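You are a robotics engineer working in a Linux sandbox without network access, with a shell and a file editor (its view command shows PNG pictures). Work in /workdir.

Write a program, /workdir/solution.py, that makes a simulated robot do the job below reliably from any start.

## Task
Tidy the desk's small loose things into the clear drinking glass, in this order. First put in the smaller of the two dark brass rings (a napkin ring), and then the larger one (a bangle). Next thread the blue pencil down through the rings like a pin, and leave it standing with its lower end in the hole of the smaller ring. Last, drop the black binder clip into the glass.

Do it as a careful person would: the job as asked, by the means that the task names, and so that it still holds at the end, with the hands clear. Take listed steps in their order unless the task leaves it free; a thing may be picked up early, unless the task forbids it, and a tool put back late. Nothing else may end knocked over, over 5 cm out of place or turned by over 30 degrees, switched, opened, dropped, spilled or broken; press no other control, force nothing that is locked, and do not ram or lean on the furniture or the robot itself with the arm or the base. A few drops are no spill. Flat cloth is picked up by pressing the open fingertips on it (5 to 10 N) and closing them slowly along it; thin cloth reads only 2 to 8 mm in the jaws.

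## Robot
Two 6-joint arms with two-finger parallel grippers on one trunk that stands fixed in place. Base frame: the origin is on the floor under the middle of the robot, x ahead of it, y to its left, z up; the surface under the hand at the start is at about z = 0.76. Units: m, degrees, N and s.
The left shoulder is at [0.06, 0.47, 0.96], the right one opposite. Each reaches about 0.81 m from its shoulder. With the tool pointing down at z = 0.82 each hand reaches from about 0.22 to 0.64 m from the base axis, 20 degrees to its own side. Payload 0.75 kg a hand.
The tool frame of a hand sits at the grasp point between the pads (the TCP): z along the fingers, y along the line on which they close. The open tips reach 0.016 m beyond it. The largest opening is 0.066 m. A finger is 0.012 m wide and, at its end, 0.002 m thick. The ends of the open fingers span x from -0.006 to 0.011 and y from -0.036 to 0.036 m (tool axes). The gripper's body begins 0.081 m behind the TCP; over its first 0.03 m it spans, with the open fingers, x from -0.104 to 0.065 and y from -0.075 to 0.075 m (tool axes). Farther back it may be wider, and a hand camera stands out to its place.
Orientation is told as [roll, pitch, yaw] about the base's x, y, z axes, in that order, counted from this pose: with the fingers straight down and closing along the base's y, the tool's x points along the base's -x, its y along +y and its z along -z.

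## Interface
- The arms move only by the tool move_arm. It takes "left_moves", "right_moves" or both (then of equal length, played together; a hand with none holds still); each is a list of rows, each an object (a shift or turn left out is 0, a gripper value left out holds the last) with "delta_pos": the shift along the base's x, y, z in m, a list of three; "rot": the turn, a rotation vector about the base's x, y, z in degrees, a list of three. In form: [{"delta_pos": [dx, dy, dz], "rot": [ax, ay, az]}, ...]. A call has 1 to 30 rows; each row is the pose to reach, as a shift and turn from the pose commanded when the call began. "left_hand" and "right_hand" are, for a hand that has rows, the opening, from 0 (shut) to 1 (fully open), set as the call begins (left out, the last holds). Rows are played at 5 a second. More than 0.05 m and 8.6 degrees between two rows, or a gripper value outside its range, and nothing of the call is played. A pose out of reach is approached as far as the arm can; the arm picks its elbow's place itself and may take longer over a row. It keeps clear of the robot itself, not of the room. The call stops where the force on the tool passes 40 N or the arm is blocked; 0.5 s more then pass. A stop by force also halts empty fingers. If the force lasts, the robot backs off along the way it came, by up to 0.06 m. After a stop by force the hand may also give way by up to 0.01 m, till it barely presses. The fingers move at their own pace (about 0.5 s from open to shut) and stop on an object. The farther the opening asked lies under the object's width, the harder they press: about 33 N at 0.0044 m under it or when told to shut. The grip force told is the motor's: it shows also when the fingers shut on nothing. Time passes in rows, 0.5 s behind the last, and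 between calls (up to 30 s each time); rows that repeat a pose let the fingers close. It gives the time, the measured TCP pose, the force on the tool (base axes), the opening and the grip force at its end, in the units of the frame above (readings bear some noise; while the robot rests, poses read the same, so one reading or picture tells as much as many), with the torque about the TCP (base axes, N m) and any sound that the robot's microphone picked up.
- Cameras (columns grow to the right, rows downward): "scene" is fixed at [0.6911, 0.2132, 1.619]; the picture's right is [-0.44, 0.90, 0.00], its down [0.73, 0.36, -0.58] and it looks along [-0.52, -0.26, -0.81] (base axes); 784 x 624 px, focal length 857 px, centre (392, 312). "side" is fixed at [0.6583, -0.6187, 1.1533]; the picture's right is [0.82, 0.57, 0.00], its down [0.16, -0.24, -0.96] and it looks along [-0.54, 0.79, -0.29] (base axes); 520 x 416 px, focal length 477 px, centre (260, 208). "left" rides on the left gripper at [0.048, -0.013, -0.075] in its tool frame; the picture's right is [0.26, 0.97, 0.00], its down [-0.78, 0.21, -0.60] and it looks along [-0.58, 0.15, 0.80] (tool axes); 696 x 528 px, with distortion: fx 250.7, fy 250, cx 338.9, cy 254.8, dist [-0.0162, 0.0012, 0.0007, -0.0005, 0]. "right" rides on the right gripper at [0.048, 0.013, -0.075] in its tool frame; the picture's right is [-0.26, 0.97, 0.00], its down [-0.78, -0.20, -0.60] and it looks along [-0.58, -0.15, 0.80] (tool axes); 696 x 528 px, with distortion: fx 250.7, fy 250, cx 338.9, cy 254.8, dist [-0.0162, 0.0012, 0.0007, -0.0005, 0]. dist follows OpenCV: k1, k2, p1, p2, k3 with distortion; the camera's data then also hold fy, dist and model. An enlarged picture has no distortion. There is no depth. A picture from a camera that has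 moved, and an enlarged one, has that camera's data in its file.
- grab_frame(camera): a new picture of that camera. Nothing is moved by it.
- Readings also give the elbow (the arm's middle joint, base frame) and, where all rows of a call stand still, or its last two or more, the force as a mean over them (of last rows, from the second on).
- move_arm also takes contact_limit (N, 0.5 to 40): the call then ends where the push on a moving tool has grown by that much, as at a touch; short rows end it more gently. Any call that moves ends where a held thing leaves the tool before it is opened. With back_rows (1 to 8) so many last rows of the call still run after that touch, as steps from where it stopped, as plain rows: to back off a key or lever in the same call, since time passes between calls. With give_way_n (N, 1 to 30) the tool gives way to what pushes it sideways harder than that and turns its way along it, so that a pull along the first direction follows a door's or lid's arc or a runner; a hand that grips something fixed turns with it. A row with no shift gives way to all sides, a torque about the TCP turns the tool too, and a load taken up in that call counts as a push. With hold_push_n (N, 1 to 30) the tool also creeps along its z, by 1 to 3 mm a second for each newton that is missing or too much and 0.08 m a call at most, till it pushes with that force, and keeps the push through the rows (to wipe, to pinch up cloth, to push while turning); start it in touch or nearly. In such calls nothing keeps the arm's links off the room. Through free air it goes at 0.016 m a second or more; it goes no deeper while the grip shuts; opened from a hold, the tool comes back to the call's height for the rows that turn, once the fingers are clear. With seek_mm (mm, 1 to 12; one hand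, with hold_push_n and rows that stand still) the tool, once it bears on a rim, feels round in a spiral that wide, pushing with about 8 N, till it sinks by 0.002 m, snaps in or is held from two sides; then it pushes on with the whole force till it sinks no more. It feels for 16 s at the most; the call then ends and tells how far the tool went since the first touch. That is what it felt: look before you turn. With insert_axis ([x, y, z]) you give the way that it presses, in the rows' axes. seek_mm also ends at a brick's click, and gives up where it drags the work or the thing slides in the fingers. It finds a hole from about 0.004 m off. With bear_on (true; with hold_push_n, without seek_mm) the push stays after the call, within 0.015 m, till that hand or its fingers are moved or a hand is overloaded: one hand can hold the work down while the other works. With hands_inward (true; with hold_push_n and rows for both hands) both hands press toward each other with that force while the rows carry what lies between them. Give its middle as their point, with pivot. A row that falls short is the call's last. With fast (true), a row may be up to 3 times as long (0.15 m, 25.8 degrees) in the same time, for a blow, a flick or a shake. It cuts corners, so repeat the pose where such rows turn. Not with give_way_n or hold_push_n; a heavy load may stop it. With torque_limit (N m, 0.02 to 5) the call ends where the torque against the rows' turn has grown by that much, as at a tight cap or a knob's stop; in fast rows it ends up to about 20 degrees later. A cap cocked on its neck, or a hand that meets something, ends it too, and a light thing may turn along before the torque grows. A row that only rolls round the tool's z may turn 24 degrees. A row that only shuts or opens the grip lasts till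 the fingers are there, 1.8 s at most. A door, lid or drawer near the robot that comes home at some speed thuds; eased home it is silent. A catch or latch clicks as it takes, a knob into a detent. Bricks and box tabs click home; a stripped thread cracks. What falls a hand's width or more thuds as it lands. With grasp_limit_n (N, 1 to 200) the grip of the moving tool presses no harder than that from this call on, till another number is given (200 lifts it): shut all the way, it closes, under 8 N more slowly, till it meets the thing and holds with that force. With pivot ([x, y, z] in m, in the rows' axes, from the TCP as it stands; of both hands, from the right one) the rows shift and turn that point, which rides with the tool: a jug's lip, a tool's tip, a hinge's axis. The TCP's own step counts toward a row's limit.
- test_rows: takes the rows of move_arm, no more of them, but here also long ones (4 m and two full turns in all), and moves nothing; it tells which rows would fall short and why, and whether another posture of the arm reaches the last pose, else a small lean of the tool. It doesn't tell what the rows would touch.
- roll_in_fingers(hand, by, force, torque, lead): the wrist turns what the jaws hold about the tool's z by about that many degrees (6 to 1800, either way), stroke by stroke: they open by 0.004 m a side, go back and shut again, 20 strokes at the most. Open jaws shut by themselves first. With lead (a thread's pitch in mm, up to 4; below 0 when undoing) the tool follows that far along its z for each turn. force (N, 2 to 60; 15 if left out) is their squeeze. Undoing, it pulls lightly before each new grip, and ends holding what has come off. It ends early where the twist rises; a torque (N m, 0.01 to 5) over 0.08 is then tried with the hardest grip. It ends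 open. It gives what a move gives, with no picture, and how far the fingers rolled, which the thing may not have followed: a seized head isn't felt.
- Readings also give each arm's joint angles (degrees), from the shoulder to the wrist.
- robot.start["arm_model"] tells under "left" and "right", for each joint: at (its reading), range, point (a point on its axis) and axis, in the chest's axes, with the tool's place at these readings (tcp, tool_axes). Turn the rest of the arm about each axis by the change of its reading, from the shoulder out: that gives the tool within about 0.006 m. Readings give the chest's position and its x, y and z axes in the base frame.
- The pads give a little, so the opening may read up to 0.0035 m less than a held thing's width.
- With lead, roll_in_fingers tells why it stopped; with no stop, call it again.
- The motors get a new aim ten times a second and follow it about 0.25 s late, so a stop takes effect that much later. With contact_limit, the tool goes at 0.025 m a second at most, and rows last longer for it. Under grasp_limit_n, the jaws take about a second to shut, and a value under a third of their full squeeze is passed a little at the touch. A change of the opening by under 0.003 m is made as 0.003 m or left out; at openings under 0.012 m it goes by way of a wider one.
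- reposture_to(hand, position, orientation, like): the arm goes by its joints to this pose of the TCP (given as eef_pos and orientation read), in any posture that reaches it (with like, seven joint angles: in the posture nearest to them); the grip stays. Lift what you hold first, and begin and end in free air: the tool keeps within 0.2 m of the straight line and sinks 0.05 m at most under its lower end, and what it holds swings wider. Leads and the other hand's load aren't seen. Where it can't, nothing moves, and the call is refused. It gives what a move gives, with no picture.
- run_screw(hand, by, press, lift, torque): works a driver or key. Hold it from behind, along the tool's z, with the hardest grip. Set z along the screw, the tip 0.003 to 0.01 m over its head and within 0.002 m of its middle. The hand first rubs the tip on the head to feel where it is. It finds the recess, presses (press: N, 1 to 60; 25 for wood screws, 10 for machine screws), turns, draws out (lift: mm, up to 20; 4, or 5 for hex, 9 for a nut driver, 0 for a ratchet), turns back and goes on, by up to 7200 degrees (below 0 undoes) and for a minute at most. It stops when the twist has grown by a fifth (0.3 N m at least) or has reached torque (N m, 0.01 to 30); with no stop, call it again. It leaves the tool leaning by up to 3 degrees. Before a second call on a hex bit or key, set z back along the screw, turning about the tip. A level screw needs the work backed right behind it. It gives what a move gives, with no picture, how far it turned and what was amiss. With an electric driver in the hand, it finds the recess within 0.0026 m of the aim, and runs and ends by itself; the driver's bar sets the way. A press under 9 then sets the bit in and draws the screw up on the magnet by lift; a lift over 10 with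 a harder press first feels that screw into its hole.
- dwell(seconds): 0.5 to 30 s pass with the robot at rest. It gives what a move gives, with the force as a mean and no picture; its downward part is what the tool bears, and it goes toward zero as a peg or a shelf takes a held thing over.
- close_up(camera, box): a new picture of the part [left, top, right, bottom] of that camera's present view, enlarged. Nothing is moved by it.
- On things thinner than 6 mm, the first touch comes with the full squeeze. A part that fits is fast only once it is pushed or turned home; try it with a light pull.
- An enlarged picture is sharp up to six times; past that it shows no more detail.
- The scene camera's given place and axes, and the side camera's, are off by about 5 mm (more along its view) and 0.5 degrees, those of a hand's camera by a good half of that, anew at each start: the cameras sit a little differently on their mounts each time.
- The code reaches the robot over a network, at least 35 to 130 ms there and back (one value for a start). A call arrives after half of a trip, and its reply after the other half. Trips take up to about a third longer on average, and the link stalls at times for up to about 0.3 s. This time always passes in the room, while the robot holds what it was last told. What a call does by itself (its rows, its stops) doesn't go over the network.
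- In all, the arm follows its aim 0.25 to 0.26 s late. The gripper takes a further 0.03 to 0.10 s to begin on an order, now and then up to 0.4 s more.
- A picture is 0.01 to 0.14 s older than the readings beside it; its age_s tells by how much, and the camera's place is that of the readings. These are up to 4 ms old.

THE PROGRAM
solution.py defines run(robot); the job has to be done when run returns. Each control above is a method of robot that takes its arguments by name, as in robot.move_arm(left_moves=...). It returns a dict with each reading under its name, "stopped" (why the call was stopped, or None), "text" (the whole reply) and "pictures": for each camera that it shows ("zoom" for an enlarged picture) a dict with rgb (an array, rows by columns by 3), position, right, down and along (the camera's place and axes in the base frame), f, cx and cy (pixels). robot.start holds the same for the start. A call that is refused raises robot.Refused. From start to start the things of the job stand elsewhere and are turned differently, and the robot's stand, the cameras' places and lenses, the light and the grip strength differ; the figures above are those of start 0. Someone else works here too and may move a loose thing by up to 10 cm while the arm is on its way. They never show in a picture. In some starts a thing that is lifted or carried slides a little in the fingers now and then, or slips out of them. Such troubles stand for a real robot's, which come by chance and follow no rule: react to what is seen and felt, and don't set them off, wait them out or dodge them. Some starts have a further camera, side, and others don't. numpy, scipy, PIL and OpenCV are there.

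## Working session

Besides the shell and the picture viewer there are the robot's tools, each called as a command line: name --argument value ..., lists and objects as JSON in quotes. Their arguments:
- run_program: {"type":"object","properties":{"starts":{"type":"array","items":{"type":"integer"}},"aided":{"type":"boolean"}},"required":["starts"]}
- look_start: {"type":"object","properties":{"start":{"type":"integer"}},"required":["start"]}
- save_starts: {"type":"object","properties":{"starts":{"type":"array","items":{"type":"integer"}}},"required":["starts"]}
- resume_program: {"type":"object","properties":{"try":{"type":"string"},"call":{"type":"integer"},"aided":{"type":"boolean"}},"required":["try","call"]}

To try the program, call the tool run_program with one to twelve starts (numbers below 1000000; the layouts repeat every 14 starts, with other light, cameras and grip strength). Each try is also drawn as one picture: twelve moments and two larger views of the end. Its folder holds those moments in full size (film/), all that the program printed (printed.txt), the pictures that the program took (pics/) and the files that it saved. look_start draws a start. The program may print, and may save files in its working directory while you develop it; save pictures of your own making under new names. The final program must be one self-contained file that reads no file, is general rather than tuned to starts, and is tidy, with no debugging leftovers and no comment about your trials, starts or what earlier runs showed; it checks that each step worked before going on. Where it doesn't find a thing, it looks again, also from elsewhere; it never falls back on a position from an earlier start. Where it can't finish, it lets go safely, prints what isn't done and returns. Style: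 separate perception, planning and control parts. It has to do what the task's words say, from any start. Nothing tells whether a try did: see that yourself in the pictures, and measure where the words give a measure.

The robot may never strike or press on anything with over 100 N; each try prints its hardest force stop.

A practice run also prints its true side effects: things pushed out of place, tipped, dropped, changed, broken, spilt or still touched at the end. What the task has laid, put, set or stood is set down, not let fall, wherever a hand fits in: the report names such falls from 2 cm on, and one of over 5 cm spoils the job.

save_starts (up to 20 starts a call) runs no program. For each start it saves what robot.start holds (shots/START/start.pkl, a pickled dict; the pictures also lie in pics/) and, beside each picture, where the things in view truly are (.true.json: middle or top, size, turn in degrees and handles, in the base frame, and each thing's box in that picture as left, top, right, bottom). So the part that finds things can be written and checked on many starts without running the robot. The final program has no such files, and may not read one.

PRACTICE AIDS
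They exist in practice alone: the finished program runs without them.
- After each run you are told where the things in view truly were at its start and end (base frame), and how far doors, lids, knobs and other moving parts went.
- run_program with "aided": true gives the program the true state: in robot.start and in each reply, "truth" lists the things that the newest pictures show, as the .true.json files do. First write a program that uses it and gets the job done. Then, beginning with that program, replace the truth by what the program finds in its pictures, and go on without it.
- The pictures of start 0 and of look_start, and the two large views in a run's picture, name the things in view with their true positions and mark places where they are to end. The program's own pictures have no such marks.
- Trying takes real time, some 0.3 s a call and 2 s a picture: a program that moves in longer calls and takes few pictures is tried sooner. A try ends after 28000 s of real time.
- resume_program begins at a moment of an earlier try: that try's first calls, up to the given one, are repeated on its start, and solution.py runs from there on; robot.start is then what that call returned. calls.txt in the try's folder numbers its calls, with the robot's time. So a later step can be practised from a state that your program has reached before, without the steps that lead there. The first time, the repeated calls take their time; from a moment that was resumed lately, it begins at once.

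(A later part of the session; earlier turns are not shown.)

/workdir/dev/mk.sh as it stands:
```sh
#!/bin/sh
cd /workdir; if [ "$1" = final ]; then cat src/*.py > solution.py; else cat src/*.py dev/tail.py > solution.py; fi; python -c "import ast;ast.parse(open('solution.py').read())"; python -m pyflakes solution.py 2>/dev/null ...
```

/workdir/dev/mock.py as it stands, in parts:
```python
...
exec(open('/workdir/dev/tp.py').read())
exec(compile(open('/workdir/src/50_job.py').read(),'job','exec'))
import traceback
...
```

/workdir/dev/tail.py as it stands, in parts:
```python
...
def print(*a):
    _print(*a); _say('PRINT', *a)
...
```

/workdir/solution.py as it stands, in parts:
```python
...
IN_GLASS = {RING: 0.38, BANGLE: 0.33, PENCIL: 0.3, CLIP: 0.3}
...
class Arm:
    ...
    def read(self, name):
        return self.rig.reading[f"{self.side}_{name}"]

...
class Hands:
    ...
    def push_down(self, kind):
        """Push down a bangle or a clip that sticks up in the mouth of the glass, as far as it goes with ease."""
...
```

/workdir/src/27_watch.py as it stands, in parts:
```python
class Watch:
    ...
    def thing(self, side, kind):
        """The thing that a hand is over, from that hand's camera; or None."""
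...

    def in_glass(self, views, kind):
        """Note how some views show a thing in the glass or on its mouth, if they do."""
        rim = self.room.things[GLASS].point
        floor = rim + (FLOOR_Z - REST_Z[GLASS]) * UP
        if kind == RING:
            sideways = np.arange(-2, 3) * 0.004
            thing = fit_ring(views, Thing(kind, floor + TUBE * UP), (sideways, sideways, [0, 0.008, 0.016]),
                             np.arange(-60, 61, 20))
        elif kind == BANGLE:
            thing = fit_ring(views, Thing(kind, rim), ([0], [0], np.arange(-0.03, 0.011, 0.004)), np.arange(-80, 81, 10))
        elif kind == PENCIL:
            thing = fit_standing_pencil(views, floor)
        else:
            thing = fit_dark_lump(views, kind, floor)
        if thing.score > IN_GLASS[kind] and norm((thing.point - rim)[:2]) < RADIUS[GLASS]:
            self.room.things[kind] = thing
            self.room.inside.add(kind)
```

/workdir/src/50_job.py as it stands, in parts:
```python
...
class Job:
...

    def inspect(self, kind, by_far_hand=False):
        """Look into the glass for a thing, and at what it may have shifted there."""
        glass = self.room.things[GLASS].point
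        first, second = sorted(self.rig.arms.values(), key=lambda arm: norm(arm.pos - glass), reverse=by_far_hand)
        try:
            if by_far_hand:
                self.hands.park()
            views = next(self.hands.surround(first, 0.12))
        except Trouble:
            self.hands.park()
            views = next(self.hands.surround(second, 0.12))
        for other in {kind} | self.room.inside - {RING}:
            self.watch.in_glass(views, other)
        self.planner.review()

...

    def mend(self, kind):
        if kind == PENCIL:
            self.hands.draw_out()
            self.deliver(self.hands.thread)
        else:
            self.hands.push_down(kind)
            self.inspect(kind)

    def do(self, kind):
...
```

```bash
cd /workdir; cat src/25_room.py; cat dev/tail.py | head -90
```

```text
# ======================================================================================
# Perception: the cameras together, and the room
# ======================================================================================

WORK_CENTRE, WORK_HALF = np.array([0.44, 0.03, DESK_Z]), (0.25, 0.36)
SURE = {RING: 0.5, BANGLE: 0.5, GLASS: 0.42, PENCIL: 0.45, CLIP: 0.47}
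IN_GLASS = {RING: 0.38, BANGLE: 0.33, PENCIL: 0.3, CLIP: 0.3}


@dataclass
class Shot:
    """A picture as the robot gives it; for a hand's camera, with that hand's readings."""
    camera: str
    view: View
    pos: np.ndarray
    axes: np.ndarray = None
    gap: float = None


def agreed(sightings):
    """Of the sightings of one kind of thing, those about the place that most of them name."""
    def about(thing):
        return [(shot, other) for shot, other in sightings if norm((other.point - thing.point)[:2]) < 0.05]

    return max((about(thing) for _, thing in sightings), key=lambda group: sum(t.score ** 3 for _, t in group), default=[])


def register(sightings, hands):
    """The turn and shift of each camera, and the places of the things, that bring all sightings into agreement."""
    cameras = sorted({shot.camera for shot, _ in sightings})
    kinds = sorted({thing.kind for _, thing in sightings})
    doubts = np.array([[3.5] * 3 + [0.004] * 3 if camera in hands else [0.5] * 3 + [0.007] * 3 for camera in cameras])
    rough = np.array([np.mean([t.point[:2] for _, t in sightings if t.kind == kind], axis=0) for kind in kinds])

    def unpack(x):
        errors = x[:doubts.size].reshape(doubts.shape) * doubts
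        places = rough + 0.01 * x[doubts.size:].reshape(rough.shape)
        return ({camera: (turn(error[:3]), error[3:]) for camera, error in zip(cameras, errors)},
                {kind: np.append(place, REST_Z[kind]) for kind, place in zip(kinds, places)})

    def misfit(x):
        errors, places = unpack(x)
        rows = [x[:doubts.size]]
        for shot, thing in sightings:
            spin, shift = errors[shot.camera]
            miss = (places[thing.kind] - shift - shot.pos) @ spin + shot.pos - thing.point
            ray = thing.point - shot.view.position
            along = miss @ unit(ray)
            sideways = 0.002 if thing.kind in RADIUS else 0.004
            rows.append(np.r_[(miss - along * unit(ray)) / sideways,
                              along / (0.002 + 0.02 * norm(ray)) * (thing.kind in RADIUS)])
        return np.concatenate(rows)

    return unpack(least_squares(misfit, np.zeros(doubts.size + rough.size), loss="soft_l1").x)


class Eyes:
    """Takes pictures, and knows how far each camera lies off its given place."""

    def __init__(self, rig):
        self.rig = rig
        pictures = {camera: rig.reading["pictures"][camera] for camera in ("scene", *rig.arms)}
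        self.gains = {camera: white_balance(picture["rgb"]) for camera, picture in pictures.items()}
        self.mounts = {side: np.zeros(3) for side in rig.arms}
        self.errors = {camera: (np.eye(3), np.zeros(3)) for camera in pictures}
        self.first = [self.wrap(camera, picture) for camera, picture in pictures.items()]

    def wrap(self, camera, picture):
        view = View(picture, self.gains[camera])
        arm = self.rig.arms.get(camera)
        return Shot(camera, view, *arm.told_pose, arm.gap) if arm else Shot(camera, view, view.position)

    def shoot(self, camera):
        return self.wrap(camera, self.rig.robot.grab_frame(camera=camera)["pictures"][camera])

    def mounted(self, shot):
        """A shot with a hand's camera put where it truly sits on the hand."""
        if shot.camera not in self.mounts:
            return shot
        view = shot.view.moved(shot.axes @ self.mounts[shot.camera])
        hide_fingers(view, shot.pos, shot.axes, shot.gap)
        return replace(shot, view=view)

    def corrected(self, shot):
        spin, shift = self.errors[shot.camera]
        return self.mounted(shot).view.moved(shift, spin, shot.pos)

    def sight(self, camera, gap=FULL_GAP, load=None):
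        """What a camera takes in; for a hand's, in tool axes and past the fingers and their load."""
        shot = next(shot for shot in self.first if shot.camera == camera)
        if camera not in self.mounts:
            return self.corrected(shot)
        view = self.mounted(replace(shot, gap=gap)).view.moved(-shot.pos, shot.axes.T, shot.pos)
        if load:
            hide_thing(view, load)
        return view

    def look(self, camera, points=None):
        """A new view; if some points are given, it is enlarged so as just to show them."""
        if points is None:
            return self.corrected(self.shoot(camera))
        arm, sight = self.rig.arms.get(camera), self.sight(camera)
        pixels = sight.project((points - arm.pos) @ arm.axes if arm else points)
        size = np.array(sight.clear.shape[::-1])
        box = np.r_[np.clip(pixels.min(axis=0), 0, size - 80), np.clip(pixels.max(axis=0), 80, size)]
        reply = self.rig.robot.close_up(camera=camera, box=box.astype(int).tolist())
        return self.corrected(self.wrap(camera, reply["pictures"]["zoom"]))

    def calibrate(self, shots):
        """Find the cameras' errors from pictures that were taken with the fingers open."""
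        for side in self.mounts:
            self.mounts[side] = fit_mount([shot for shot in shots if shot.camera == side])
        shots = [self.mounted(shot) for shot in shots]
        sightings = []
        for kind in SURE:
            sightings += agreed([(shot, thing) for shot in shots
                                 for thing in find_things(shot.view, kind, WORK_CENTRE, WORK_HALF)[:1]
                                 if thing.score > SURE[kind] + (0.1 if kind == PENCIL else 0.03)])
        if not sightings:
            return {}
        errors, places = register(sightings, self.mounts)
        self.errors.update(errors)
        for side, arm in self.rig.arms.items():
            arm.kin.skew, arm.kin.offset = self.errors[side]
        best = {thing.kind: (shot, thing) for shot, thing in sorted(sightings, key=lambda pair: pair[1].score)}
        return {kind: replace(thing, point=places[kind], way=UP if kind in RADIUS else
                              heading(azimuth_of(self.errors[shot.camera][0] @ thing.way)))
                for kind, (shot, thing) in best.items()}


def on_plane(view, point, z):
    """Where the line of sight through a point meets a level plane."""
    ray = point - view.position
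    return view.position + ray * (z - view.position[2]) / ray[2]


def spot(view, kind, centre=WORK_CENTRE, half=WORK_HALF, least=0.75, way=None, demand=1.0):
    """The thing of some kind that a view shows at rest on the desk, or None.

    A weaker match will do for one that points the way it is known to.
    """
    for thing in find_things(view, kind, centre, half, least)[:1]:
        familiar = kind not in RADIUS and way is not None and angle_between(thing.way, way) < 15
        if thing.score > SURE[kind] * (0.6 if familiar else demand):
            near = norm(thing.point - view.position) < 0.25
            return thing if near else replace(thing, point=on_plane(view, thing.point, REST_Z[kind]))
    return None


def from_corner(out, over):
    """The distance to a block, from how far out of its side and how far over its top a point is."""
    return np.where((out > 0) & (over > 0), np.hypot(out, over), np.maximum(out, over))


class Room:
    """The things, and the clutter that the hands have to keep clear of.

    The desk is trusted to reach no nearer to the robot than the nearest thing on it.
    """

    CELL = 0.008
    LOW, HIGH = np.array([0.19, -0.5, DESK_Z + 0.004]), np.array([0.8, 0.55, DESK_Z + 0.27])
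    PAPER_TOP, CLUTTER_TOP, BACK = DESK_Z + 0.05, DESK_Z + 0.135, 0.65
    STAND_FRONT, STAND_TOP = 0.18, 0.832

    def __init__(self, views, things):
        self.things = things
        self.inside = set()
        self.lookalikes = [other for view in views for other in find_things(view, CLIP, WORK_CENTRE, WORK_HALF)
                           if CLIP in things and other.score > 0.37
                           and min(thing.distance(other.point) for thing in things.values()) > 0.03]
        depths = np.concatenate([thing.spine()[0][:, 0] for thing in things.values()])
        self.front, self.back = depths.min(), depths.max() + 0.12
        ticks = [np.arange(low, high, self.CELL) for low, high in zip(self.LOW, self.HIGH)]
        cells = grid(*ticks).reshape(*map(len, ticks), 3)
        filled = (cells[..., 2] < self.CLUTTER_TOP) | (cells[..., 0] > self.BACK)
        pale, shown = 0, 0
        for view in views:
            wood, paper = self.surfaces(view)
            filled &= lookup(wood, view.project(cells)) < 0.5
            pale = pale + lookup(paper, view.project(cells[:, :, 2]))
            shown = shown + view.shows(cells[:, :, 2])
        paper = ndimage.binary_opening(pale > 0.4 * shown + 0.1, np.ones((8, 8)))
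        filled &= ~(ndimage.binary_dilation(paper, iterations=5)[..., None] & (cells[..., 2] > self.PAPER_TOP))
        filled = np.logical_and.accumulate(filled, axis=2)
        filled &= ndimage.binary_opening(filled[..., 0], np.ones((2, 2)))[..., None]
        self.distance = self.CELL * (ndimage.distance_transform_edt(~filled) - ndimage.distance_transform_edt(filled))

    def surfaces(self, view):
        """Which pixels of a view show bare wood or one of the things, and which show paper."""
        red, green, blue = np.moveaxis(np.log(blur(view.rgb, 1.0) + 4), -1, 0)
        redness, light = red - blue, (red + green + blue) / 3
        sample = (view.clear > 0) & (redness > 0.15)
        if sample.sum() < 500:
            return 0 * view.clear, 0 * view.clear
        wood = (red - green > max(0.3 * np.median((red - green)[sample]), 0.07)).astype(np.float32)
        paper = (light > np.median(light[sample]) + 0.5) * (1 - wood)
        for thing in self.things.values():
            centres, radius = thing.spine()
            if thing.kind == GLASS:
                centres = np.vstack([centres, centres - [0, 0, RIM_Z - DESK_Z]])
            balls = centres[:, None] + (radius + 0.006) * np.vstack([circle(1.0, 8), UP])
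            cv2.fillConvexPoly(wood, cv2.convexHull(view.project(balls.reshape(-1, 3)).astype(np.int32)), 1)
        return cv2.erode(wood * view.clear, np.ones((3, 3))), paper * view.clear

    def mistakes(self, thing):
        """Whether a sighting is likely of some other small black thing, which was there beside the clip."""
        near = any(norm(thing.point - other.point) < 0.035 for other in self.lookalikes)
        return thing.kind == CLIP and thing.score < 0.56 and near

    def from_clutter(self, points, skip=None):
        """The distance to where clutter may be and to the things on the desk; it is negative inside."""
        inside = np.clip(points, self.LOW, self.HIGH - self.CELL)
        index = np.round((inside - self.LOW) / self.CELL).astype(int)
        distance = self.distance[index[..., 0], index[..., 1], index[..., 2]] + np.linalg.norm(points - inside, axis=-1)
        loose = [thing for kind, thing in self.things.items() if kind not in self.inside | {GLASS, skip}]
        return np.min([distance - self.CELL, self.back - points[..., 0]] + [t.distance(points) for t in loose], axis=0)

    def from_glass(self, points, hollow=False, skip=None):
        """The distance to the glass with all that is in it; to its wall and each thing, if it is taken as hollow.

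        What lies under the pencil counts as filled, since a hand could not rise from there.
        """
        out = np.linalg.norm((points - self.things[GLASS].point)[..., :2], axis=-1) - 0.038
        over = points[..., 2] - RIM_Z
        if hollow:
            distance = np.hypot(out - 0.055 * np.minimum(over, 0), np.maximum(over, 0)) - 0.002
        else:
            distance = from_corner(out, over) - 0.002
        if BANGLE in self.inside - {skip}:
            distance = np.minimum(distance, self.things[BANGLE].distance(points))
        if PENCIL in self.inside - {skip}:
            tip, up = self.things[PENCIL].point, -self.things[PENCIL].way
            along = np.clip((points - tip) @ (up * LEVEL) / max(up @ (up * LEVEL), 1e-4), 0, PENCIL_LENGTH)
            raised = at_height(points, np.maximum(points[..., 2], tip[2] + along * up[2]))
            distance = np.minimum(distance, self.things[PENCIL].distance(raised))
        return distance

    def from_sweep(self, points):
        """The distance to all the space into which the pencil may lean, unless it is known to lie on the desk."""
        if PENCIL in self.things and PENCIL not in self.inside:
            return self.from_glass(points)
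        out = np.linalg.norm((points - self.things[GLASS].point)[..., :2], axis=-1) - 0.07
        return from_corner(out, points[..., 2] - FLOOR_Z - PENCIL_LENGTH)

    def from_stand(self, points):
        return from_corner(points[..., 0] - self.STAND_FRONT, points[..., 2] - self.STAND_TOP)

    def relief(self):
        """The heights at which something that falls into the glass is stopped, for a narrow and a wide margin.

        It is a map of 1 mm cells, with the glass's axis in the middle.
        """
        steps = np.arange(-60, 61) * 0.001
        places = grid(steps, steps).reshape(len(steps), len(steps), 2)
        layers = []
        for margin in (0.0005, 0.003):
            top = np.where(np.linalg.norm(places, axis=-1) > 0.035 - margin, RIM_Z + margin, FLOOR_Z + 2 * TUBE)
            for kind in self.inside - {RING}:
                centres, radius = self.things[kind].spine()
                centres = np.vstack([centres, centres[:1]]) if kind in RADIUS else centres
                for centre in np.linspace(centres[:-1], centres[1:], 5).reshape(-1, 3):
                    bulge = (radius + margin) ** 2 - ((places + (self.things[GLASS].point - centre)[:2]) ** 2).sum(-1)
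                    top = np.where(bulge > 0, np.maximum(top, centre[2] + np.sqrt(np.abs(bulge))), top)
            layers.append(top)
        return np.stack(layers, axis=-1).astype(np.float32)

    def follow_glass(self, glass):
        """Take a new place of the glass, with all that is in it; gives how far that is from the old one."""
        shift = (glass.point - self.things[GLASS].point) * LEVEL
        for kind in self.inside | {GLASS}:
            self.things[kind] = replace(self.things[kind], point=self.things[kind].point + shift)
        return norm(shift)


# ---- development only
import pickle, time, traceback
np.set_printoptions(precision=4, suppress=True, linewidth=200)
_log = open('log.txt', 'w'); _rec = []; _truth = {}; _job = [None]; _others = {}
_KIND = {'napkin ring': RING, 'brass bangle': BANGLE, 'tumbler': GLASS, 'pencil': PENCIL, 'binder clip': CLIP}
_print = print
def print(*a):
    _print(*a); _say('PRINT', *a)
def _yp(axes):
    yaw = azimuth_of(axes[:, 1]) - 90
    return f'yaw {yaw % 360:.0f} p {np.degrees(np.arctan2(axes[:, 2] @ heading(yaw), -axes[2, 2])):.0f}'
def _f(x):
    if isinstance(x, Thing): return f'<{x.kind[:6]} {x.point.round(4)} {x.way.round(2)} s{x.score:.2f}>'
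    if isinstance(x, Arm): return x.side
    if isinstance(x, Grip): return f'G({x.kind[:6]} p{x.pitch:.0f} r{x.round:.0f} b{x.back} l{x.roll:.0f})'
    if isinstance(x, Pick): return f'Pick({x.arm and x.arm.side} {_f(x.grip)} yaw {x.yaw:.0f} c{x.cost:.1f} relay {_f(x.relay)})'
    if isinstance(x, Pose): return f'Pose({_f(x.pos)} {_f(x.axes)} c{x.cost:.1f})'
    if isinstance(x, View): return 'view'
    if isinstance(x, np.ndarray): return _yp(x) if x.shape == (3, 3) else str(x.round(4)) if x.size < 7 else f'arr{x.shape}'
    if isinstance(x, (list, tuple)): return '[' + ' '.join(map(_f, x)) + ']'
    if isinstance(x, float): return f'{x:.4f}'
    return str(x)[:60]
def _say(*a):
    j = _job[0]
    _print(f'{j.rig.reading["clock"]:6.1f}' if j else '', *a, file=_log, flush=True)
def _wrap(owner, name, state=False, top=False):
    g = globals()
    fn = g[name] if owner is None else getattr(owner, name)
    def w(*a, **k):
        if top and _depth[0]: return fn(*a, **k)
        _depth[0] += owner is Planner
        try: r = fn(*a, **k)
        except Exception as e:
            _say(name, '!!', type(e).__name__, e, '' if isinstance(e, Trouble) else traceback.format_exc()[-900:]); raise
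        finally: _depth[0] -= owner is Planner
        arm = next((x.arm if isinstance(x, Pick) else x for x in a if isinstance(x, (Arm, Pick))), None)
        _say(name, _f([x for x in a[owner is not None:] if not isinstance(x, (View, list))]), '->', _f(r), f'| {arm.pos.round(4)} gap {arm.gap:.4f} F {np.round(arm.read("wrist_force"))}' if state and arm else '')
        return r
    if owner is None: g[name] = w
    else: setattr(owner, name, w)
_depth = [0]
for _n in ('pick', 'release', 'viewpoint', 'pushing', 'pencil_line', 'retrieval'): _wrap(Planner, _n, top=True)
for _n in ('travel', 'set_down', 'steer', 'draw_out', 'hover', 'push_down', 'thread', 'put_in', 'take'): _wrap(Hands, _n, state=True)
for _n in ('bring', 'inspect', 'do', 'pencil_strays'): _wrap(Job, _n)
for _n in ('trim', 'grip', 'feel'): _wrap(Arm, _n, state=True)
_drive = Arm.drive
def _newdrive(self, aims, gap=None):
    _drive(self, aims, gap)
    if self.pos[2] < 0.80 or ((self.gap < 0.008 or self.gap > 0.044) and self.pos[2] < 0.925): _say('   low', self.pos.round(4), 'F', np.round(self.read('wrist_force')), 'lag', (self.command - self.q).round(2), 'slack', self.slack.round(1))
Arm.drive = _newdrive
for _n in ('thing', 'glass', 'glance', 'glass_moved'): _wrap(Watch, _n)
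for _n in ('fit_ring', 'fit_upright_pencil', 'fit_standing_pencil', 'fit_dark_lump'): _wrap(None, _n)
_align = align
def align(view, *a):
    v, m = _align(view, *a); g = a[0].point
    _say('align', f'{m:.2f}', 'shift', (1000 * (view.position + view.axes @ v.axes.T @ (g - v.position) - g)).round(1), 'tilt', turn_between(view.axes, v.axes).round(1), f'grain {1000 * v.grain(g):.2f}')
    _rec[-1] = _rec[-1][:5] + ((v.position, v.axes, m),)
    return v, m
_look = Eyes.look
def _keep(self, camera, points=None):
    v = _look(self, camera, points); _rec.append((camera, _job[0].rig.reading['clock'], v, dict(_truth), dict(_job[0].room.things) if _job[0].room else {}, None))
    _say('  pic', len(_rec) - 1, camera, 'call', _job[0].rig.robot.n); return v
Eyes.look = _keep
class _Robot:
    def __init__(s, r):
        s.r = r; s.start = dict(r.start); s.Refused = r.Refused; s.n = 0; s.odd = None
        if len(s.start.get('pictures') or {}) < 3: s.start['pictures'] = {c: r.grab_frame(camera=c)['pictures'][c] for c in ('scene', 'left', 'right')}
    def move_arm(s, **k):
        s.n += 1; r = s.r.move_arm(**k)
        if r['stopped']: _say('STOPPED call', s.n, r['stopped'])
        odd = [l for l in r['text'].split('\n') if l and not l.startswith(('left_', 'right_', 'clock', 'chest', 'truth', 'truly'))]
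        if odd and odd != s.odd: _say('TEXT', str(odd)[:300])
        s.odd = odd
        return r
    def grab_frame(s, **k): return s.seen(s.r.grab_frame(**k))
    def close_up(s, **k): return s.seen(s.r.close_up(**k))
    def seen(s, r):
        s.n += 1
        for t in r.get('truth') or []:
            if t['name'] in _KIND:
                new = (t['centre'], t['yaw'], t['tilt'])
                if _truth.get(t['name']) != new: _say('  TRUE', t['name'], *new)
                _truth[t['name']] = new
            elif 'centre' in t:
                old = _others.setdefault(t['name'], [])
                if all(norm(np.subtract(t['centre'], c)) > 0.0015 for c in old):
                    if old and _job[0] and getattr(_job[0], 'room', None): _say('  OTHER', t['name'], t['centre'], t.get('tilt'))
                    old.append(t['centre'])
```

```bash
cd /workdir; for d in runs/0[12]*_start* runs/030_start*; do if [ -s $d/printed.txt ]; then s=${d##*start}; echo "$d L$((s%14)): $(tr '\n' ';' < $d/printed.txt | cut -c1-230)"; fi; done | tail -32; cat dev/t26.py
```

```text
runs/013_start1 L1: ^^^^^^;  File "solution.py", line 1636, in run;    job.do(kind);    ~~~~~~^^^^^^;  File "solution.py", line 1629, in do;    return (self.thread if kind == PENCIL else self.put_in)(pick);           ~~~~~~~~~~~~~~~~~~~~~~~~~~~~~~~~~
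runs/014_start1 L1: start 90.9 [0.459, 0.0302, 0.7771] [-0.5, 25.5, -90.5] 0.0145 0.9 [-18.0, -20.9, 9.4] [46.0, 61.2, 0.0, 47.3, 21.8, 54.8, 126.2] None;['stopped', 'text', 'clock', 'left_eef_pos', 'left_orientation', 'left_wrist_force', 'left_momen
runs/015_start12 L12: bang p0 sq0.05 yaw320 touch 1.8 rise 0.4 dt 5.8 gap 0.0339 lifted gap 0.0339 ([0.435, -0.122, 0.773], -8.0, 0) tcp 0.782;bang p-12 sq0.05 yaw310 touch -0.2 rise 0.3 dt 5.8 gap 0.0363 lifted gap 0.0363 ([0.437, -0.118, 0.772], -7.0
runs/016_start12 L12: start 115.0 [0.4466, -0.1176, 0.7772] 0.0378 0.0 [-9.4, -6.5, 8.3] None [];14 116.0 [0.4474, -0.1166, 0.7772] 0.0375 24.7 [-1.7, -0.8, 6.1] None [];still 117.6 [0.4474, -0.1167, 0.7771] 0.0372 25.3 [0.1, -0.8, 7.4] None [];14 118.
runs/017_start12 L12: start 115.0 [0.4466, -0.1176, 0.7772] 0.0378 0.0 [-9.4, -6.5, 8.3] None;lift 116.0 [0.4426, -0.1195, 0.778] 0.0378 0.2 [-0.6, -1.2, -4.9] None;41 {} 117.0 [0.4425, -0.1198, 0.778] 0.0378 0.2 [1.5, 0.4, -4.7] None;37.5 {} 118.0 [0.
runs/018_start12 L12: 14 {} 116.0 [0.4474, -0.1166, 0.7772] [-2.3, 22.6, -57.6] 0.0375 24.7 [-1.7, -0.8, 6.1] None;press 117.0 [0.4482, -0.1155, 0.777] [-1.9, 22.8, -57.8] 0.0372 25.9 [-10.6, -8.4, 13.8] None;turn 117.9 [0.4485, -0.1147, 0.7775] [-2.2,
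runs/019_start12 L12: 14 {} 116.0 [0.4474, -0.1166, 0.7772] [-2.3, 22.6, -57.6] 0.0375 24.7 [-1.7, -0.8, 6.1] None;press 117.0 [0.4482, -0.1155, 0.777] [-1.9, 22.8, -57.8] 0.0372 25.9 [-10.6, -8.4, 13.8] None;turn 117.9 [0.4485, -0.1147, 0.7775] [-2.2,
runs/020_start0 L0: , in take;    arm.grip(SQUEEZE_GAP[kind]);    ~~~~~~~~^^^^^^^^^^^^^^^^^^^;  File "solution.py", line 1667, in w;    try: r = fn(*a, **k);             ~~^^^^^^^^^;  File "solution.py", line 1403, in grip;    self.send([(np.zeros(3)
runs/021_start0 L0: the pencil is not in the fingers;the pencil is not in the fingers;the pencil is not in the fingers;the pencil is not in the fingers;the pencil is not in the fingers;the binder clip is not where it was;the binder clip has moved;the
runs/021_start4 L4: the pencil is not where it was;the binder clip is not where it was;the binder clip is not where it was;
runs/022_start0 L0: stopped in row 1 (left hand): the force on the tool passed its limit at 55 N (the readings are from after the stop); the commanded pose is now the measured one;stopped in row 1 (left hand): the force on the tool passed its limit a
runs/022_start4 L4: the pencil does not lie still;tion.py", line 1488, in follow;    self.send(rows, gap);    ~~~~~~~~~^^^^^^^^^^^;  File "solution.py", line 1467, in send;    self.rig.reading = self.rig.robot.move_arm(**options);                    
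runs/023_start3 L3: the fingers missed the napkin ring;the glass does not stand still, or is not to be seen;
runs/023_start5 L5: stopped in row 10 (right hand): the force on the tool passed its limit at 40 N (the readings are from after the stop); the commanded pose is now the measured one;stopped in row 4 (right hand): the force on the tool passed its limi
runs/023_start6 L6: stopped in row 1 (left hand): the force on the tool passed its limit at 40 N (the readings are from after the stop); the commanded pose is now the measured one;the pencil is not to be seen over the glass;the pencil is not to be se
runs/024_start22 L8: the pencil is not where it was;the glass does not stand still, or is not to be seen; trying again;the glass does not stand still, or is not to be seen;the glass does not stand still, or is not to be seen; trying again;the glass do
runs/024_start23 L9: the fingers missed the pencil;the glass does not stand still, or is not to be seen; trying again;
runs/024_start26 L12: the glass does not stand still, or is not to be seen; trying again;the glass does not stand still, or is not to be seen;the glass does not stand still, or is not to be seen; trying again;the glass does not stand still, or is not t
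runs/025_start32 L4: the binder clip has moved;the glass does not stand still, or is not to be seen; trying again;the glass does not stand still, or is not to be seen;
runs/025_start35 L7: the pencil does not lie still;the pencil does not lie still;the pencil has moved;
runs/025_start36 L8: a move was stopped: stopped in row 3 (left hand): the held thing left the tool; the commanded pose is now the measured one;the pencil has slipped;
runs/025_start37 L9: the binder clip is not where it was;the fingers missed the binder clip;the binder clip is not where it was;
runs/026_start39 L11: a move was stopped: stopped in row 3 (left hand): the force on the tool passed its limit at 41 N (the readings are from after the stop); the commanded pose is now the measured one; trying again;a move was stopped: stopped in row 3
runs/026_start40 L12: the pencil has moved;
runs/026_start42 L0: the pencil has moved;the pencil has moved;the binder clip has slipped;
runs/026_start43 L1: a move was stopped: stopped in row 1 (left hand): the force on the tool passed its limit at 40 N (the readings are from after the stop); the commanded pose is now the measured one;
runs/026_start44 L2: the binder clip is not where it was;the fingers missed the binder clip;
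runs/027_start40 L12: ~^^^^^^^^^^^^^^^;  File "solution.py", line 2166, in run;    job = Job(robot);  File "solution.py", line 2270, in _newinit;    self.rig = Rig(robot); self.room = None; _job[0] = self; _init(self, robot);                           
runs/028_start40 L12: the pencil has moved;
runs/029_start47 L5: a move was stopped: stopped in row 1 (right hand): the force on the tool passed its limit at 40 N (the readings are from after the stop); the commanded pose is now the measured one;
runs/029_start50 L8: the pencil is not to be seen over the glass; trying again;the pencil is not to be seen over the glass;a move was stopped: stopped in row 3 (right hand): the held thing left the tool; the commanded pose is now the measured one;the 
runs/030_start56 L0: the pencil has moved;
"""pencil picks"""
import re, sys, glob, numpy as np
def nums(s): return [float(x) for x in re.findall(r'-?\d+\.?\d*(?:e-?\d+)?', s)]
for r in sorted(sum([glob.glob(f'/workdir/runs/{p}*') for p in sys.argv[1:]], [])):
    try: L = open(r + '/log.txt').read().split('\n')
    except Exception: continue
    g=None; out=[]; feel=None
    for l in L:
        if ' pick [' in l: g=l.split('G(')[1].split(')')[0] if 'pencil' in l and 'G(' in l else None; arm=l.split('Pick(')[1][0]; feel=None
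        if not g: continue
        if ' feel ' in l and '|' in l and feel is None: feel=nums(l.split('|')[1])
        if ' grip [0.0000' in l and feel and feel[2]<0.8:
            v=nums(l.split('|')[1]); out.append(f'{arm} {g[7:].replace(" l0","")} +{1000*(v[2]-feel[2]):.1f} gap{1000*v[3]:.1f}'); feel=[1,1,1]
        if 'STOPPED' in l and 'left the tool' in l or 'PRINT' in l and 'missed' in l: out[-1]+=' SLIP'
    if out: print(r[14:].replace('start',''), ' | '.join(out))
```

```bash
cd /workdir; python dev/t26.py 024 025 026 029 030; for r in 025_start36 029_start50; do echo == $r; grep -n -e 'left the tool' -e 'has slipped' runs/$r/log.txt | cut -c1-120; done; awk '/pick \[pencil/{f=1} f' runs/025_start36/log.txt | grep -v -e '   low' -e ' trim ' -e ' pic ' | head -50 | cut -c1-200
```

```text
024_21 l p10 r180 b0.035 +1.9 gap5.3 | r p-38 r180 b0.14 +2.2 gap5.9
024_22 l p0 r180 b0.14 +0.6 gap6.2
024_23 l p0 r0 b0.14 +0.8 gap0.0 SLIP | l p20 r0 b0.14 +1.7 gap6.1
024_24 l p0 r180 b0.14 +0.7 gap6.1
024_25 l p10 r180 b0.035 +3.2 gap5.2 | l p0 r0 b0.14 +1.7 gap5.9
024_26 l p0 r180 b0.14 +1.6 gap6.2
025_27 l p0 r0 b0.14 +1.1 gap5.9
025_28 l p-10 r180 b0.12 +2.5 gap5.5
025_29 l p-10 r180 b0.14 +1.7 gap5.9
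025_30 l p10 r180 b0.035 +2.8 gap5.5 | r p10 r0 b0.12 +1.6 gap5.6
025_31 l p0 r0 b0.14 +1.5 gap6.0
025_32 l p30 r0 b0.14 +1.7 gap6.0
025_33 l p10 r0 b0.14 +3.5 gap5.6
025_34 l p0 r0 b0.14 +1.1 gap5.9
025_35 l p10 r180 b0.035 +1.8 gap5.6
025_36 l p0 r180 b0.14 +0.1 gap6.0 SLIP | r p-10 r180 b0.14 +1.3 gap5.5 SLIP | r p0 r0 b0.14 +3.2 gap5.5
025_37 l p10 r0 b0.14 +1.3 gap6.1
025_38 l p0 r180 b0.14 +0.6 gap6.7
026_39 l p-10 r0 b0.035 +0.9 gap6.1 | l p0 r0 b0.12 +2.2 gap5.5 | l p10 r0 b0.12 +1.6 gap5.5
026_40 l p10 r0 b0.12 +1.9 gap6.3
026_41 l p0 r0 b0.14 +2.0 gap6.2
026_42 l p-10 r180 b0.035 +2.3 gap5.4 | l p20 r0 b0.14 +1.5 gap5.4
026_43 l p20 r180 b0.035 +2.3 gap5.6 | l p0 r0 b0.14 +1.5 gap5.6
026_44 l p20 r180 b0.035 +3.0 gap5.7 | r p-10 r180 b0.12 +2.8 gap5.5
029_45 l p0 r180 b0.14 +1.0 gap5.9
029_46 l p38 r0 b0.14 +1.2 gap5.9
029_47 l p10 r0 b0.14 +1.7 gap5.8
029_48 l p0 r0 b0.14 +1.9 gap6.2
029_49 l p-20 r0 b0.035 +1.2 gap5.9 | r p-30 r180 b0.14 +3.3 gap5.9
029_50 l p0 r180 b0.14 +3.2 gap5.7 | r p10 r0 b0.14 +0.3 gap6.2 SLIP | l p10 r0 b0.12 +2.0 gap5.7 | l p20 r0 b0.14 +1.4 gap6.8 SLIP | l p-10 r180 b0.14 +2.1 gap6.8
030_51 l p10 r0 b0.12 +1.8 gap5.9
030_52 l p0 r180 b0.14 +1.9 gap6.5
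030_53 l p20 r180 b0.035 +1.6 gap5.9 | r p10 r0 b0.12 +1.8 gap5.6
030_54 l p-10 r180 b0.14 +1.8 gap6.0
030_55 l p0 r0 b0.14 +2.2 gap5.9
030_56 r p10 r0 b0.12 +-0.2 gap5.9
== 025_start36
198: 170.8 STOPPED call 130 stopped in row 3 (left hand): the held thing left the tool; the commanded pose is now the me
199: 170.8 TEXT ["left joints allow a turn about the tool's z of: [150.0, -190.0]", 'stopped in row 3 (left hand): the h
200: 172.7 take !! Trouble a move was stopped: stopped in row 3 (left hand): the held thing left the tool; the commanded
201: 172.7 bring !! Trouble a move was stopped: stopped in row 3 (left hand): the held thing left the tool; the commande
202: 172.7 PRINT a move was stopped: stopped in row 3 (left hand): the held thing left the tool; the commanded pose is n
251: 207.8 STOPPED call 157 stopped in row 5 (right hand): the held thing left the tool; the commanded pose is now the m
252: 207.8 TEXT ["right joints allow a turn about the tool's z of: [20.0, -320.0]", 'stopped in row 5 (right hand): the 
253: 209.9 travel !! Trouble a move was stopped: stopped in row 5 (right hand): the held thing left the tool; the comman
254: 209.9 thread !! Trouble a move was stopped: stopped in row 5 (right hand): the held thing left the tool; the comman
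255: 209.9 bring !! Trouble the pencil has slipped
256: 209.9 PRINT the pencil has slipped
== 029_start50
410: 450.4 STOPPED call 266 stopped in row 3 (right hand): the held thing left the tool; the commanded pose is now the m
411: 450.4 TEXT ["right joints allow a turn about the tool's z of: [170.0, -170.0]", 'stopped in row 3 (right hand): the
412: 452.3 take !! Trouble a move was stopped: stopped in row 3 (right hand): the held thing left the tool; the commande
413: 452.3 bring !! Trouble a move was stopped: stopped in row 3 (right hand): the held thing left the tool; the command
414: 452.3 PRINT a move was stopped: stopped in row 3 (right hand): the held thing left the tool; the commanded pose is 
713: 684.1 STOPPED call 417 stopped in row 6 (left hand): the held thing left the tool; the commanded pose is now the me
714: 684.1 TEXT ["left joints allow a turn about the tool's z of: [270.0, -70.0]", 'stopped in row 6 (left hand): the he
715: 686.5 travel !! Trouble a move was stopped: stopped in row 6 (left hand): the held thing left the tool; the command
716: 686.5 thread !! Trouble a move was stopped: stopped in row 6 (left hand): the held thing left the tool; the command
717: 686.5 bring !! Trouble the pencil has slipped 
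718: 686.5 PRINT the pencil has slipped
 150.3 pick [pencil] -> Pick(left G(pencil p0 r180 b0.14 l0) yaw -85 c1.6 relay None) 
 150.3 TEXT ["left joints allow a turn about the tool's z of: [160.0, -190.0]"]
 155.1 TEXT ["left joints allow a turn about the tool's z of: [150.0, -190.0]"]
 156.5 travel [left [0.249  0.0713 0.8872] yaw 275 p 0 0.0280] -> None | [0.2477 0.0709 0.8874] gap 0.0281 F [-5. 14.  2.]
 156.5 thing [left pencil] -> <pencil [0.2385 0.2062 0.764 ] [-0.06  1.    0.  ] s0.55> 
 158.1 thing [left pencil] -> <pencil [0.2398 0.2062 0.764 ] [-0.06  1.    0.  ] s0.50> 
 158.1 glass_moved [] -> False 
 165.4 TEXT ["left joints allow a turn about the tool's z of: [0.0, -170.0]"]
 166.2 TEXT ["left joints allow a turn about the tool's z of: [150.0, -190.0]"]
 167.1 feel [] -> True | [0.247  0.0652 0.7777] gap 0.0281 F [ 1. -1. -0.]
 170.8 grip [0.0000] -> None | [0.2475 0.0635 0.7778] gap 0.0060 F [  4. -10.   0.]
 170.8 STOPPED call 130 stopped in row 3 (left hand): the held thing left the tool; the commanded pose is now the measured one
 170.8 TEXT ["left joints allow a turn about the tool's z of: [150.0, -190.0]", 'stopped in row 3 (left hand): the held thing left the tool; the commanded pose is now the measured one']
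 172.7 take !! Trouble a move was stopped: stopped in row 3 (left hand): the held thing left the tool; the commanded pose is now the measured one
 172.7 bring !! Trouble a move was stopped: stopped in row 3 (left hand): the held thing left the tool; the commanded pose is now the measured one
 172.7 PRINT a move was stopped: stopped in row 3 (left hand): the held thing left the tool; the commanded pose is now the measured one
 172.7 viewpoint [left []] -> Pose([0.3302 0.0358 0.9256] yaw 30 p 16 c1.7) 
 172.7 TEXT ["left joints allow a turn about the tool's z of: [250.0, -90.0]"]
 178.0 TEXT ["left joints allow a turn about the tool's z of: [270.0, -70.0]"]
 179.5 travel [left [0.3302 0.0358 0.9256] yaw 30 p 16 0.0660] -> None | [0.3296 0.036  0.9232] gap 0.0655 F [-8. 19. -3.]
 179.5   TRUE pencil [0.251, 0.129, 0.764] 96.0 68
 179.5 align 0.51 shift [ 3.1  7.6 -5. ] tilt [-0.7 -0.8 -0. ] grain 0.31
 179.5 align 0.41 shift [ 6.8  1.1 -3.3] tilt [-0.4  1.1  0. ] grain 0.49
 179.5 two_views [left [napkin ring] 0.1000] -> [view view] | [0.3296 0.036  0.9232] gap 0.0655 F [-8. 19. -3.]
 179.5 fit_ring [<bangle [0.4453 0.088  0.851 ] [0. 0. 1.] s0.00> [[0] [0] arr(11,)] arr(17,)] -> <bangle [0.4453 0.0888 0.8358] [-0.53  0.12  0.84] s0.52> 
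 179.5 fit_standing_pencil [[0.4453 0.088  0.772 ]] -> <pencil [0.4449 0.0901 0.772 ] [ 0.12  0.2  -0.97] s-0.08> 
 179.5 pencil_line [] -> <pencil [0.4425 0.09   0.7724] [-0.03 -0.07 -1.  ] s0.01> 
 179.5 inspect [pencil] -> None 
 179.5 TEXT ["left joints allow a turn about the tool's z of: [200.0, -140.0]"]
 185.1 TEXT ["left joints allow a turn about the tool's z of: [180.0, -160.0]"]
 186.5 travel [left [0.3  0.42 1.06] yaw 0 p 0] -> None | [0.2985 0.4185 1.0614] gap 0.0655 F [12. -3.  6.]
 186.5 glass_moved [] -> False 
 186.5 glance [] -> None 
 186.5 pencil_line [] -> <pencil [0.4425 0.09   0.7724] [-0.03 -0.07 -1.  ] s0.01> 
 186.5 pick [pencil] -> Pick(right G(pencil p-10 r180 b0.14 l0) yaw -85 c2.5 relay None) 
 186.5 TEXT ["right joints allow a turn about the tool's z of: [40.0, -300.0]"]
 192.5 TEXT ["right joints allow a turn about the tool's z of: [20.0, -320.0]"]
 194.0 travel [right [0.2543 0.049  0.8859] yaw 275 p -10 0.0280] -> None | [0.2552 0.0487 0.8852] gap 0.0281 F [ -7. -17.   1.]
 194.0 thing [right pencil] -> <pencil [0.2422 0.2108 0.764 ] [-0.08  1.    0.  ] s0.59> 
 195.3 thing [right pencil] -> <pencil [0.2455 0.2119 0.764 ] [-0.06  1.    0.  ] s0.57> 
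 195.3 glass_moved [] -> False 
 202.8 feel [] -> True | [0.2558 0.0663 0.7844] gap 0.0283 F [-2. -7.  2.]
 206.5 grip [0.0000] -> None | [0.2536 0.0672 0.7857] gap 0.0055 F [-0. -0. -1.]
 207.8 take [Pick(right G(pencil p-10 r180 b0.14 l0) yaw -85 c2.5 relay None)] -> None | [0.2545 0.0664 0.8107] gap 0.0055 F [ 1.  1. -9.]
 207.8 release [right G(pencil p-10 r180 b0.14 l0)] -> Pose([0.4349 0.0955 0.9176] yaw 20 p 77 c1.1) 
 207.8 STOPPED call 157 stopped in row 5 (right hand): the held thing left the tool; the commanded pose is now the measured one
 207.8 TEXT ["right joints allow a turn about the tool's z of: [20.0, -320.0]", 'stopped in row 5 (right hand): the held thing left the tool; the commanded pose is now the measured one']
 209.9 travel !! Trouble a move was stopped: stopped in row 5 (right hand): the held thing left the tool; the commanded pose is now the measured one
 209.9 thread !! Trouble a move was stopped: stopped in row 5 (right hand): the held thing left the tool; the commanded pose is now the measured one
 209.9 bring !! Trouble the pencil has slipped
```

```bash
cd /workdir; python - <<'E'
import re
def sub(path, old, new):
    s=open(path).read(); assert s.count(old)==1, (path, old); open(path,'w').write(s.replace(old,new))
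sub('src/27_watch.py', '''    def in_glass(self, views, kind):
        """Note how some views show a thing in the glass or on its mouth, if they do."""''',
'''    def in_glass(self, views, kind, demand=1.0):
        """Note how some views show a thing in the glass or on its mouth, if they do so well enough."""''')
sub('src/27_watch.py', 'if thing.score > IN_GLASS[kind] and', 'if thing.score > demand * IN_GLASS[kind] and')
sub('src/50_job.py', 'def inspect(self, kind, by_far_hand=False):', 'def inspect(self, kind, by_far_hand=False, demand=1.0):')
sub('src/50_job.py', 'self.watch.in_glass(views, other)\n', 'self.watch.in_glass(views, other, demand if other == kind else 1.0)\n')
sub('src/50_job.py', '''    def mend(self, kind):
        if kind''', '''    def mend(self, kind):
        """Thread the pencil anew, or push a thing down; a weak sighting then counts for more than the one before."""
        if kind''')
sub('src/50_job.py', '''            self.hands.push_down(kind)
            self.inspect(kind)''', '''            self.hands.push_down(kind)
            self.inspect(kind, demand=0.8)''')
E
sh dev/mk.sh final; awk 'length>120{print FILENAME":"FNR": "length}' src/*.py
python - <<'E'
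import ast,collections
src=open('/workdir/solution.py').read(); t=ast.parse(src)
uses=collections.Counter()
for n in ast.walk(t):
    if isinstance(n,ast.Name) and isinstance(n.ctx,ast.Load): uses[n.id]+=1
    if isinstance(n,ast.Attribute) and isinstance(n.ctx,ast.Load): uses[n.attr]+=1
for n in ast.walk(t):
    if isinstance(n,(ast.FunctionDef,ast.ClassDef)) and not uses[n.name] and not n.name.startswith('__'): print('unused def',n.name)
    if isinstance(n,ast.Name) and isinstance(n.ctx,ast.Store) and not uses[n.id] and n.id!='_': print('unused name',n.id,n.lineno)
    if isinstance(n,ast.Attribute) and isinstance(n.ctx,ast.Store) and not uses[n.attr]: print('unused attr',n.attr,n.lineno)
    if isinstance(n,ast.FunctionDef):
        loads={m.id for m in ast.walk(n) if isinstance(m,ast.Name) and isinstance(m.ctx,ast.Load)}
        for a in n.args.args:
            if a.arg not in loads and a.arg!='self': print('unused arg',n.name,a.arg)
        for m in ast.walk(n):
            if isinstance(m,ast.Name) and isinstance(m.ctx,ast.Store) and m.id not in loads and m.id!='_': print('unused local',n.name,m.id)
    if isinstance(n,(ast.Import,ast.ImportFrom)):
        for a in n.names:
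            if not uses[(a.asname or a.name)]: print('unused import',a.name)
nod=[n.name for n in ast.walk(t) if isinstance(n,ast.FunctionDef) and not ast.get_docstring(n) and n.end_lineno-n.lineno>6]
print(nod)
E
cat dev/mocks.sh; grep -n 'in_glass\|inspect' dev/mock*.py dev/tail.py | head
```

```text
src/20_things.py:136: 123
src/20_things.py:281: 121
src/20_things.py:361: 122
src/25_room.py:27: 123
src/27_watch.py:75: 121
src/30_plan.py:267: 127
src/30_plan.py:331: 121
src/30_plan.py:431: 124
src/30_plan.py:441: 121
src/45_hands.py:44: 122
['run', '__init__', '__init__', 'project', '__init__', 'score', 'errors', 'score', 'misfit', '__init__', 'send', 'do']
#!/bin/sh
cd /workdir
(timeout 560 python dev/mock.py $(seq $1 2 $2) > /tmp/m0.txt 2>&1 & timeout 560 python dev/mock.py $(seq $(($1+1)) 2 $2) > /tmp/m1.txt 2>&1; wait)
cat /tmp/m0.txt /tmp/m1.txt | sort -n > /tmp/m.txt
echo ok $(grep -c ' OK ' /tmp/m.txt) relays $(grep -o '[0-9]R' /tmp/m.txt | wc -l); grep -v ' OK ' /tmp/m.txt | cut -c1-300
dev/mock.py:74:    def in_glass(s,views,kind):
dev/tail.py:46:for _n in ('bring', 'inspect', 'do', 'pencil_strays'): _wrap(Job, _n)
```

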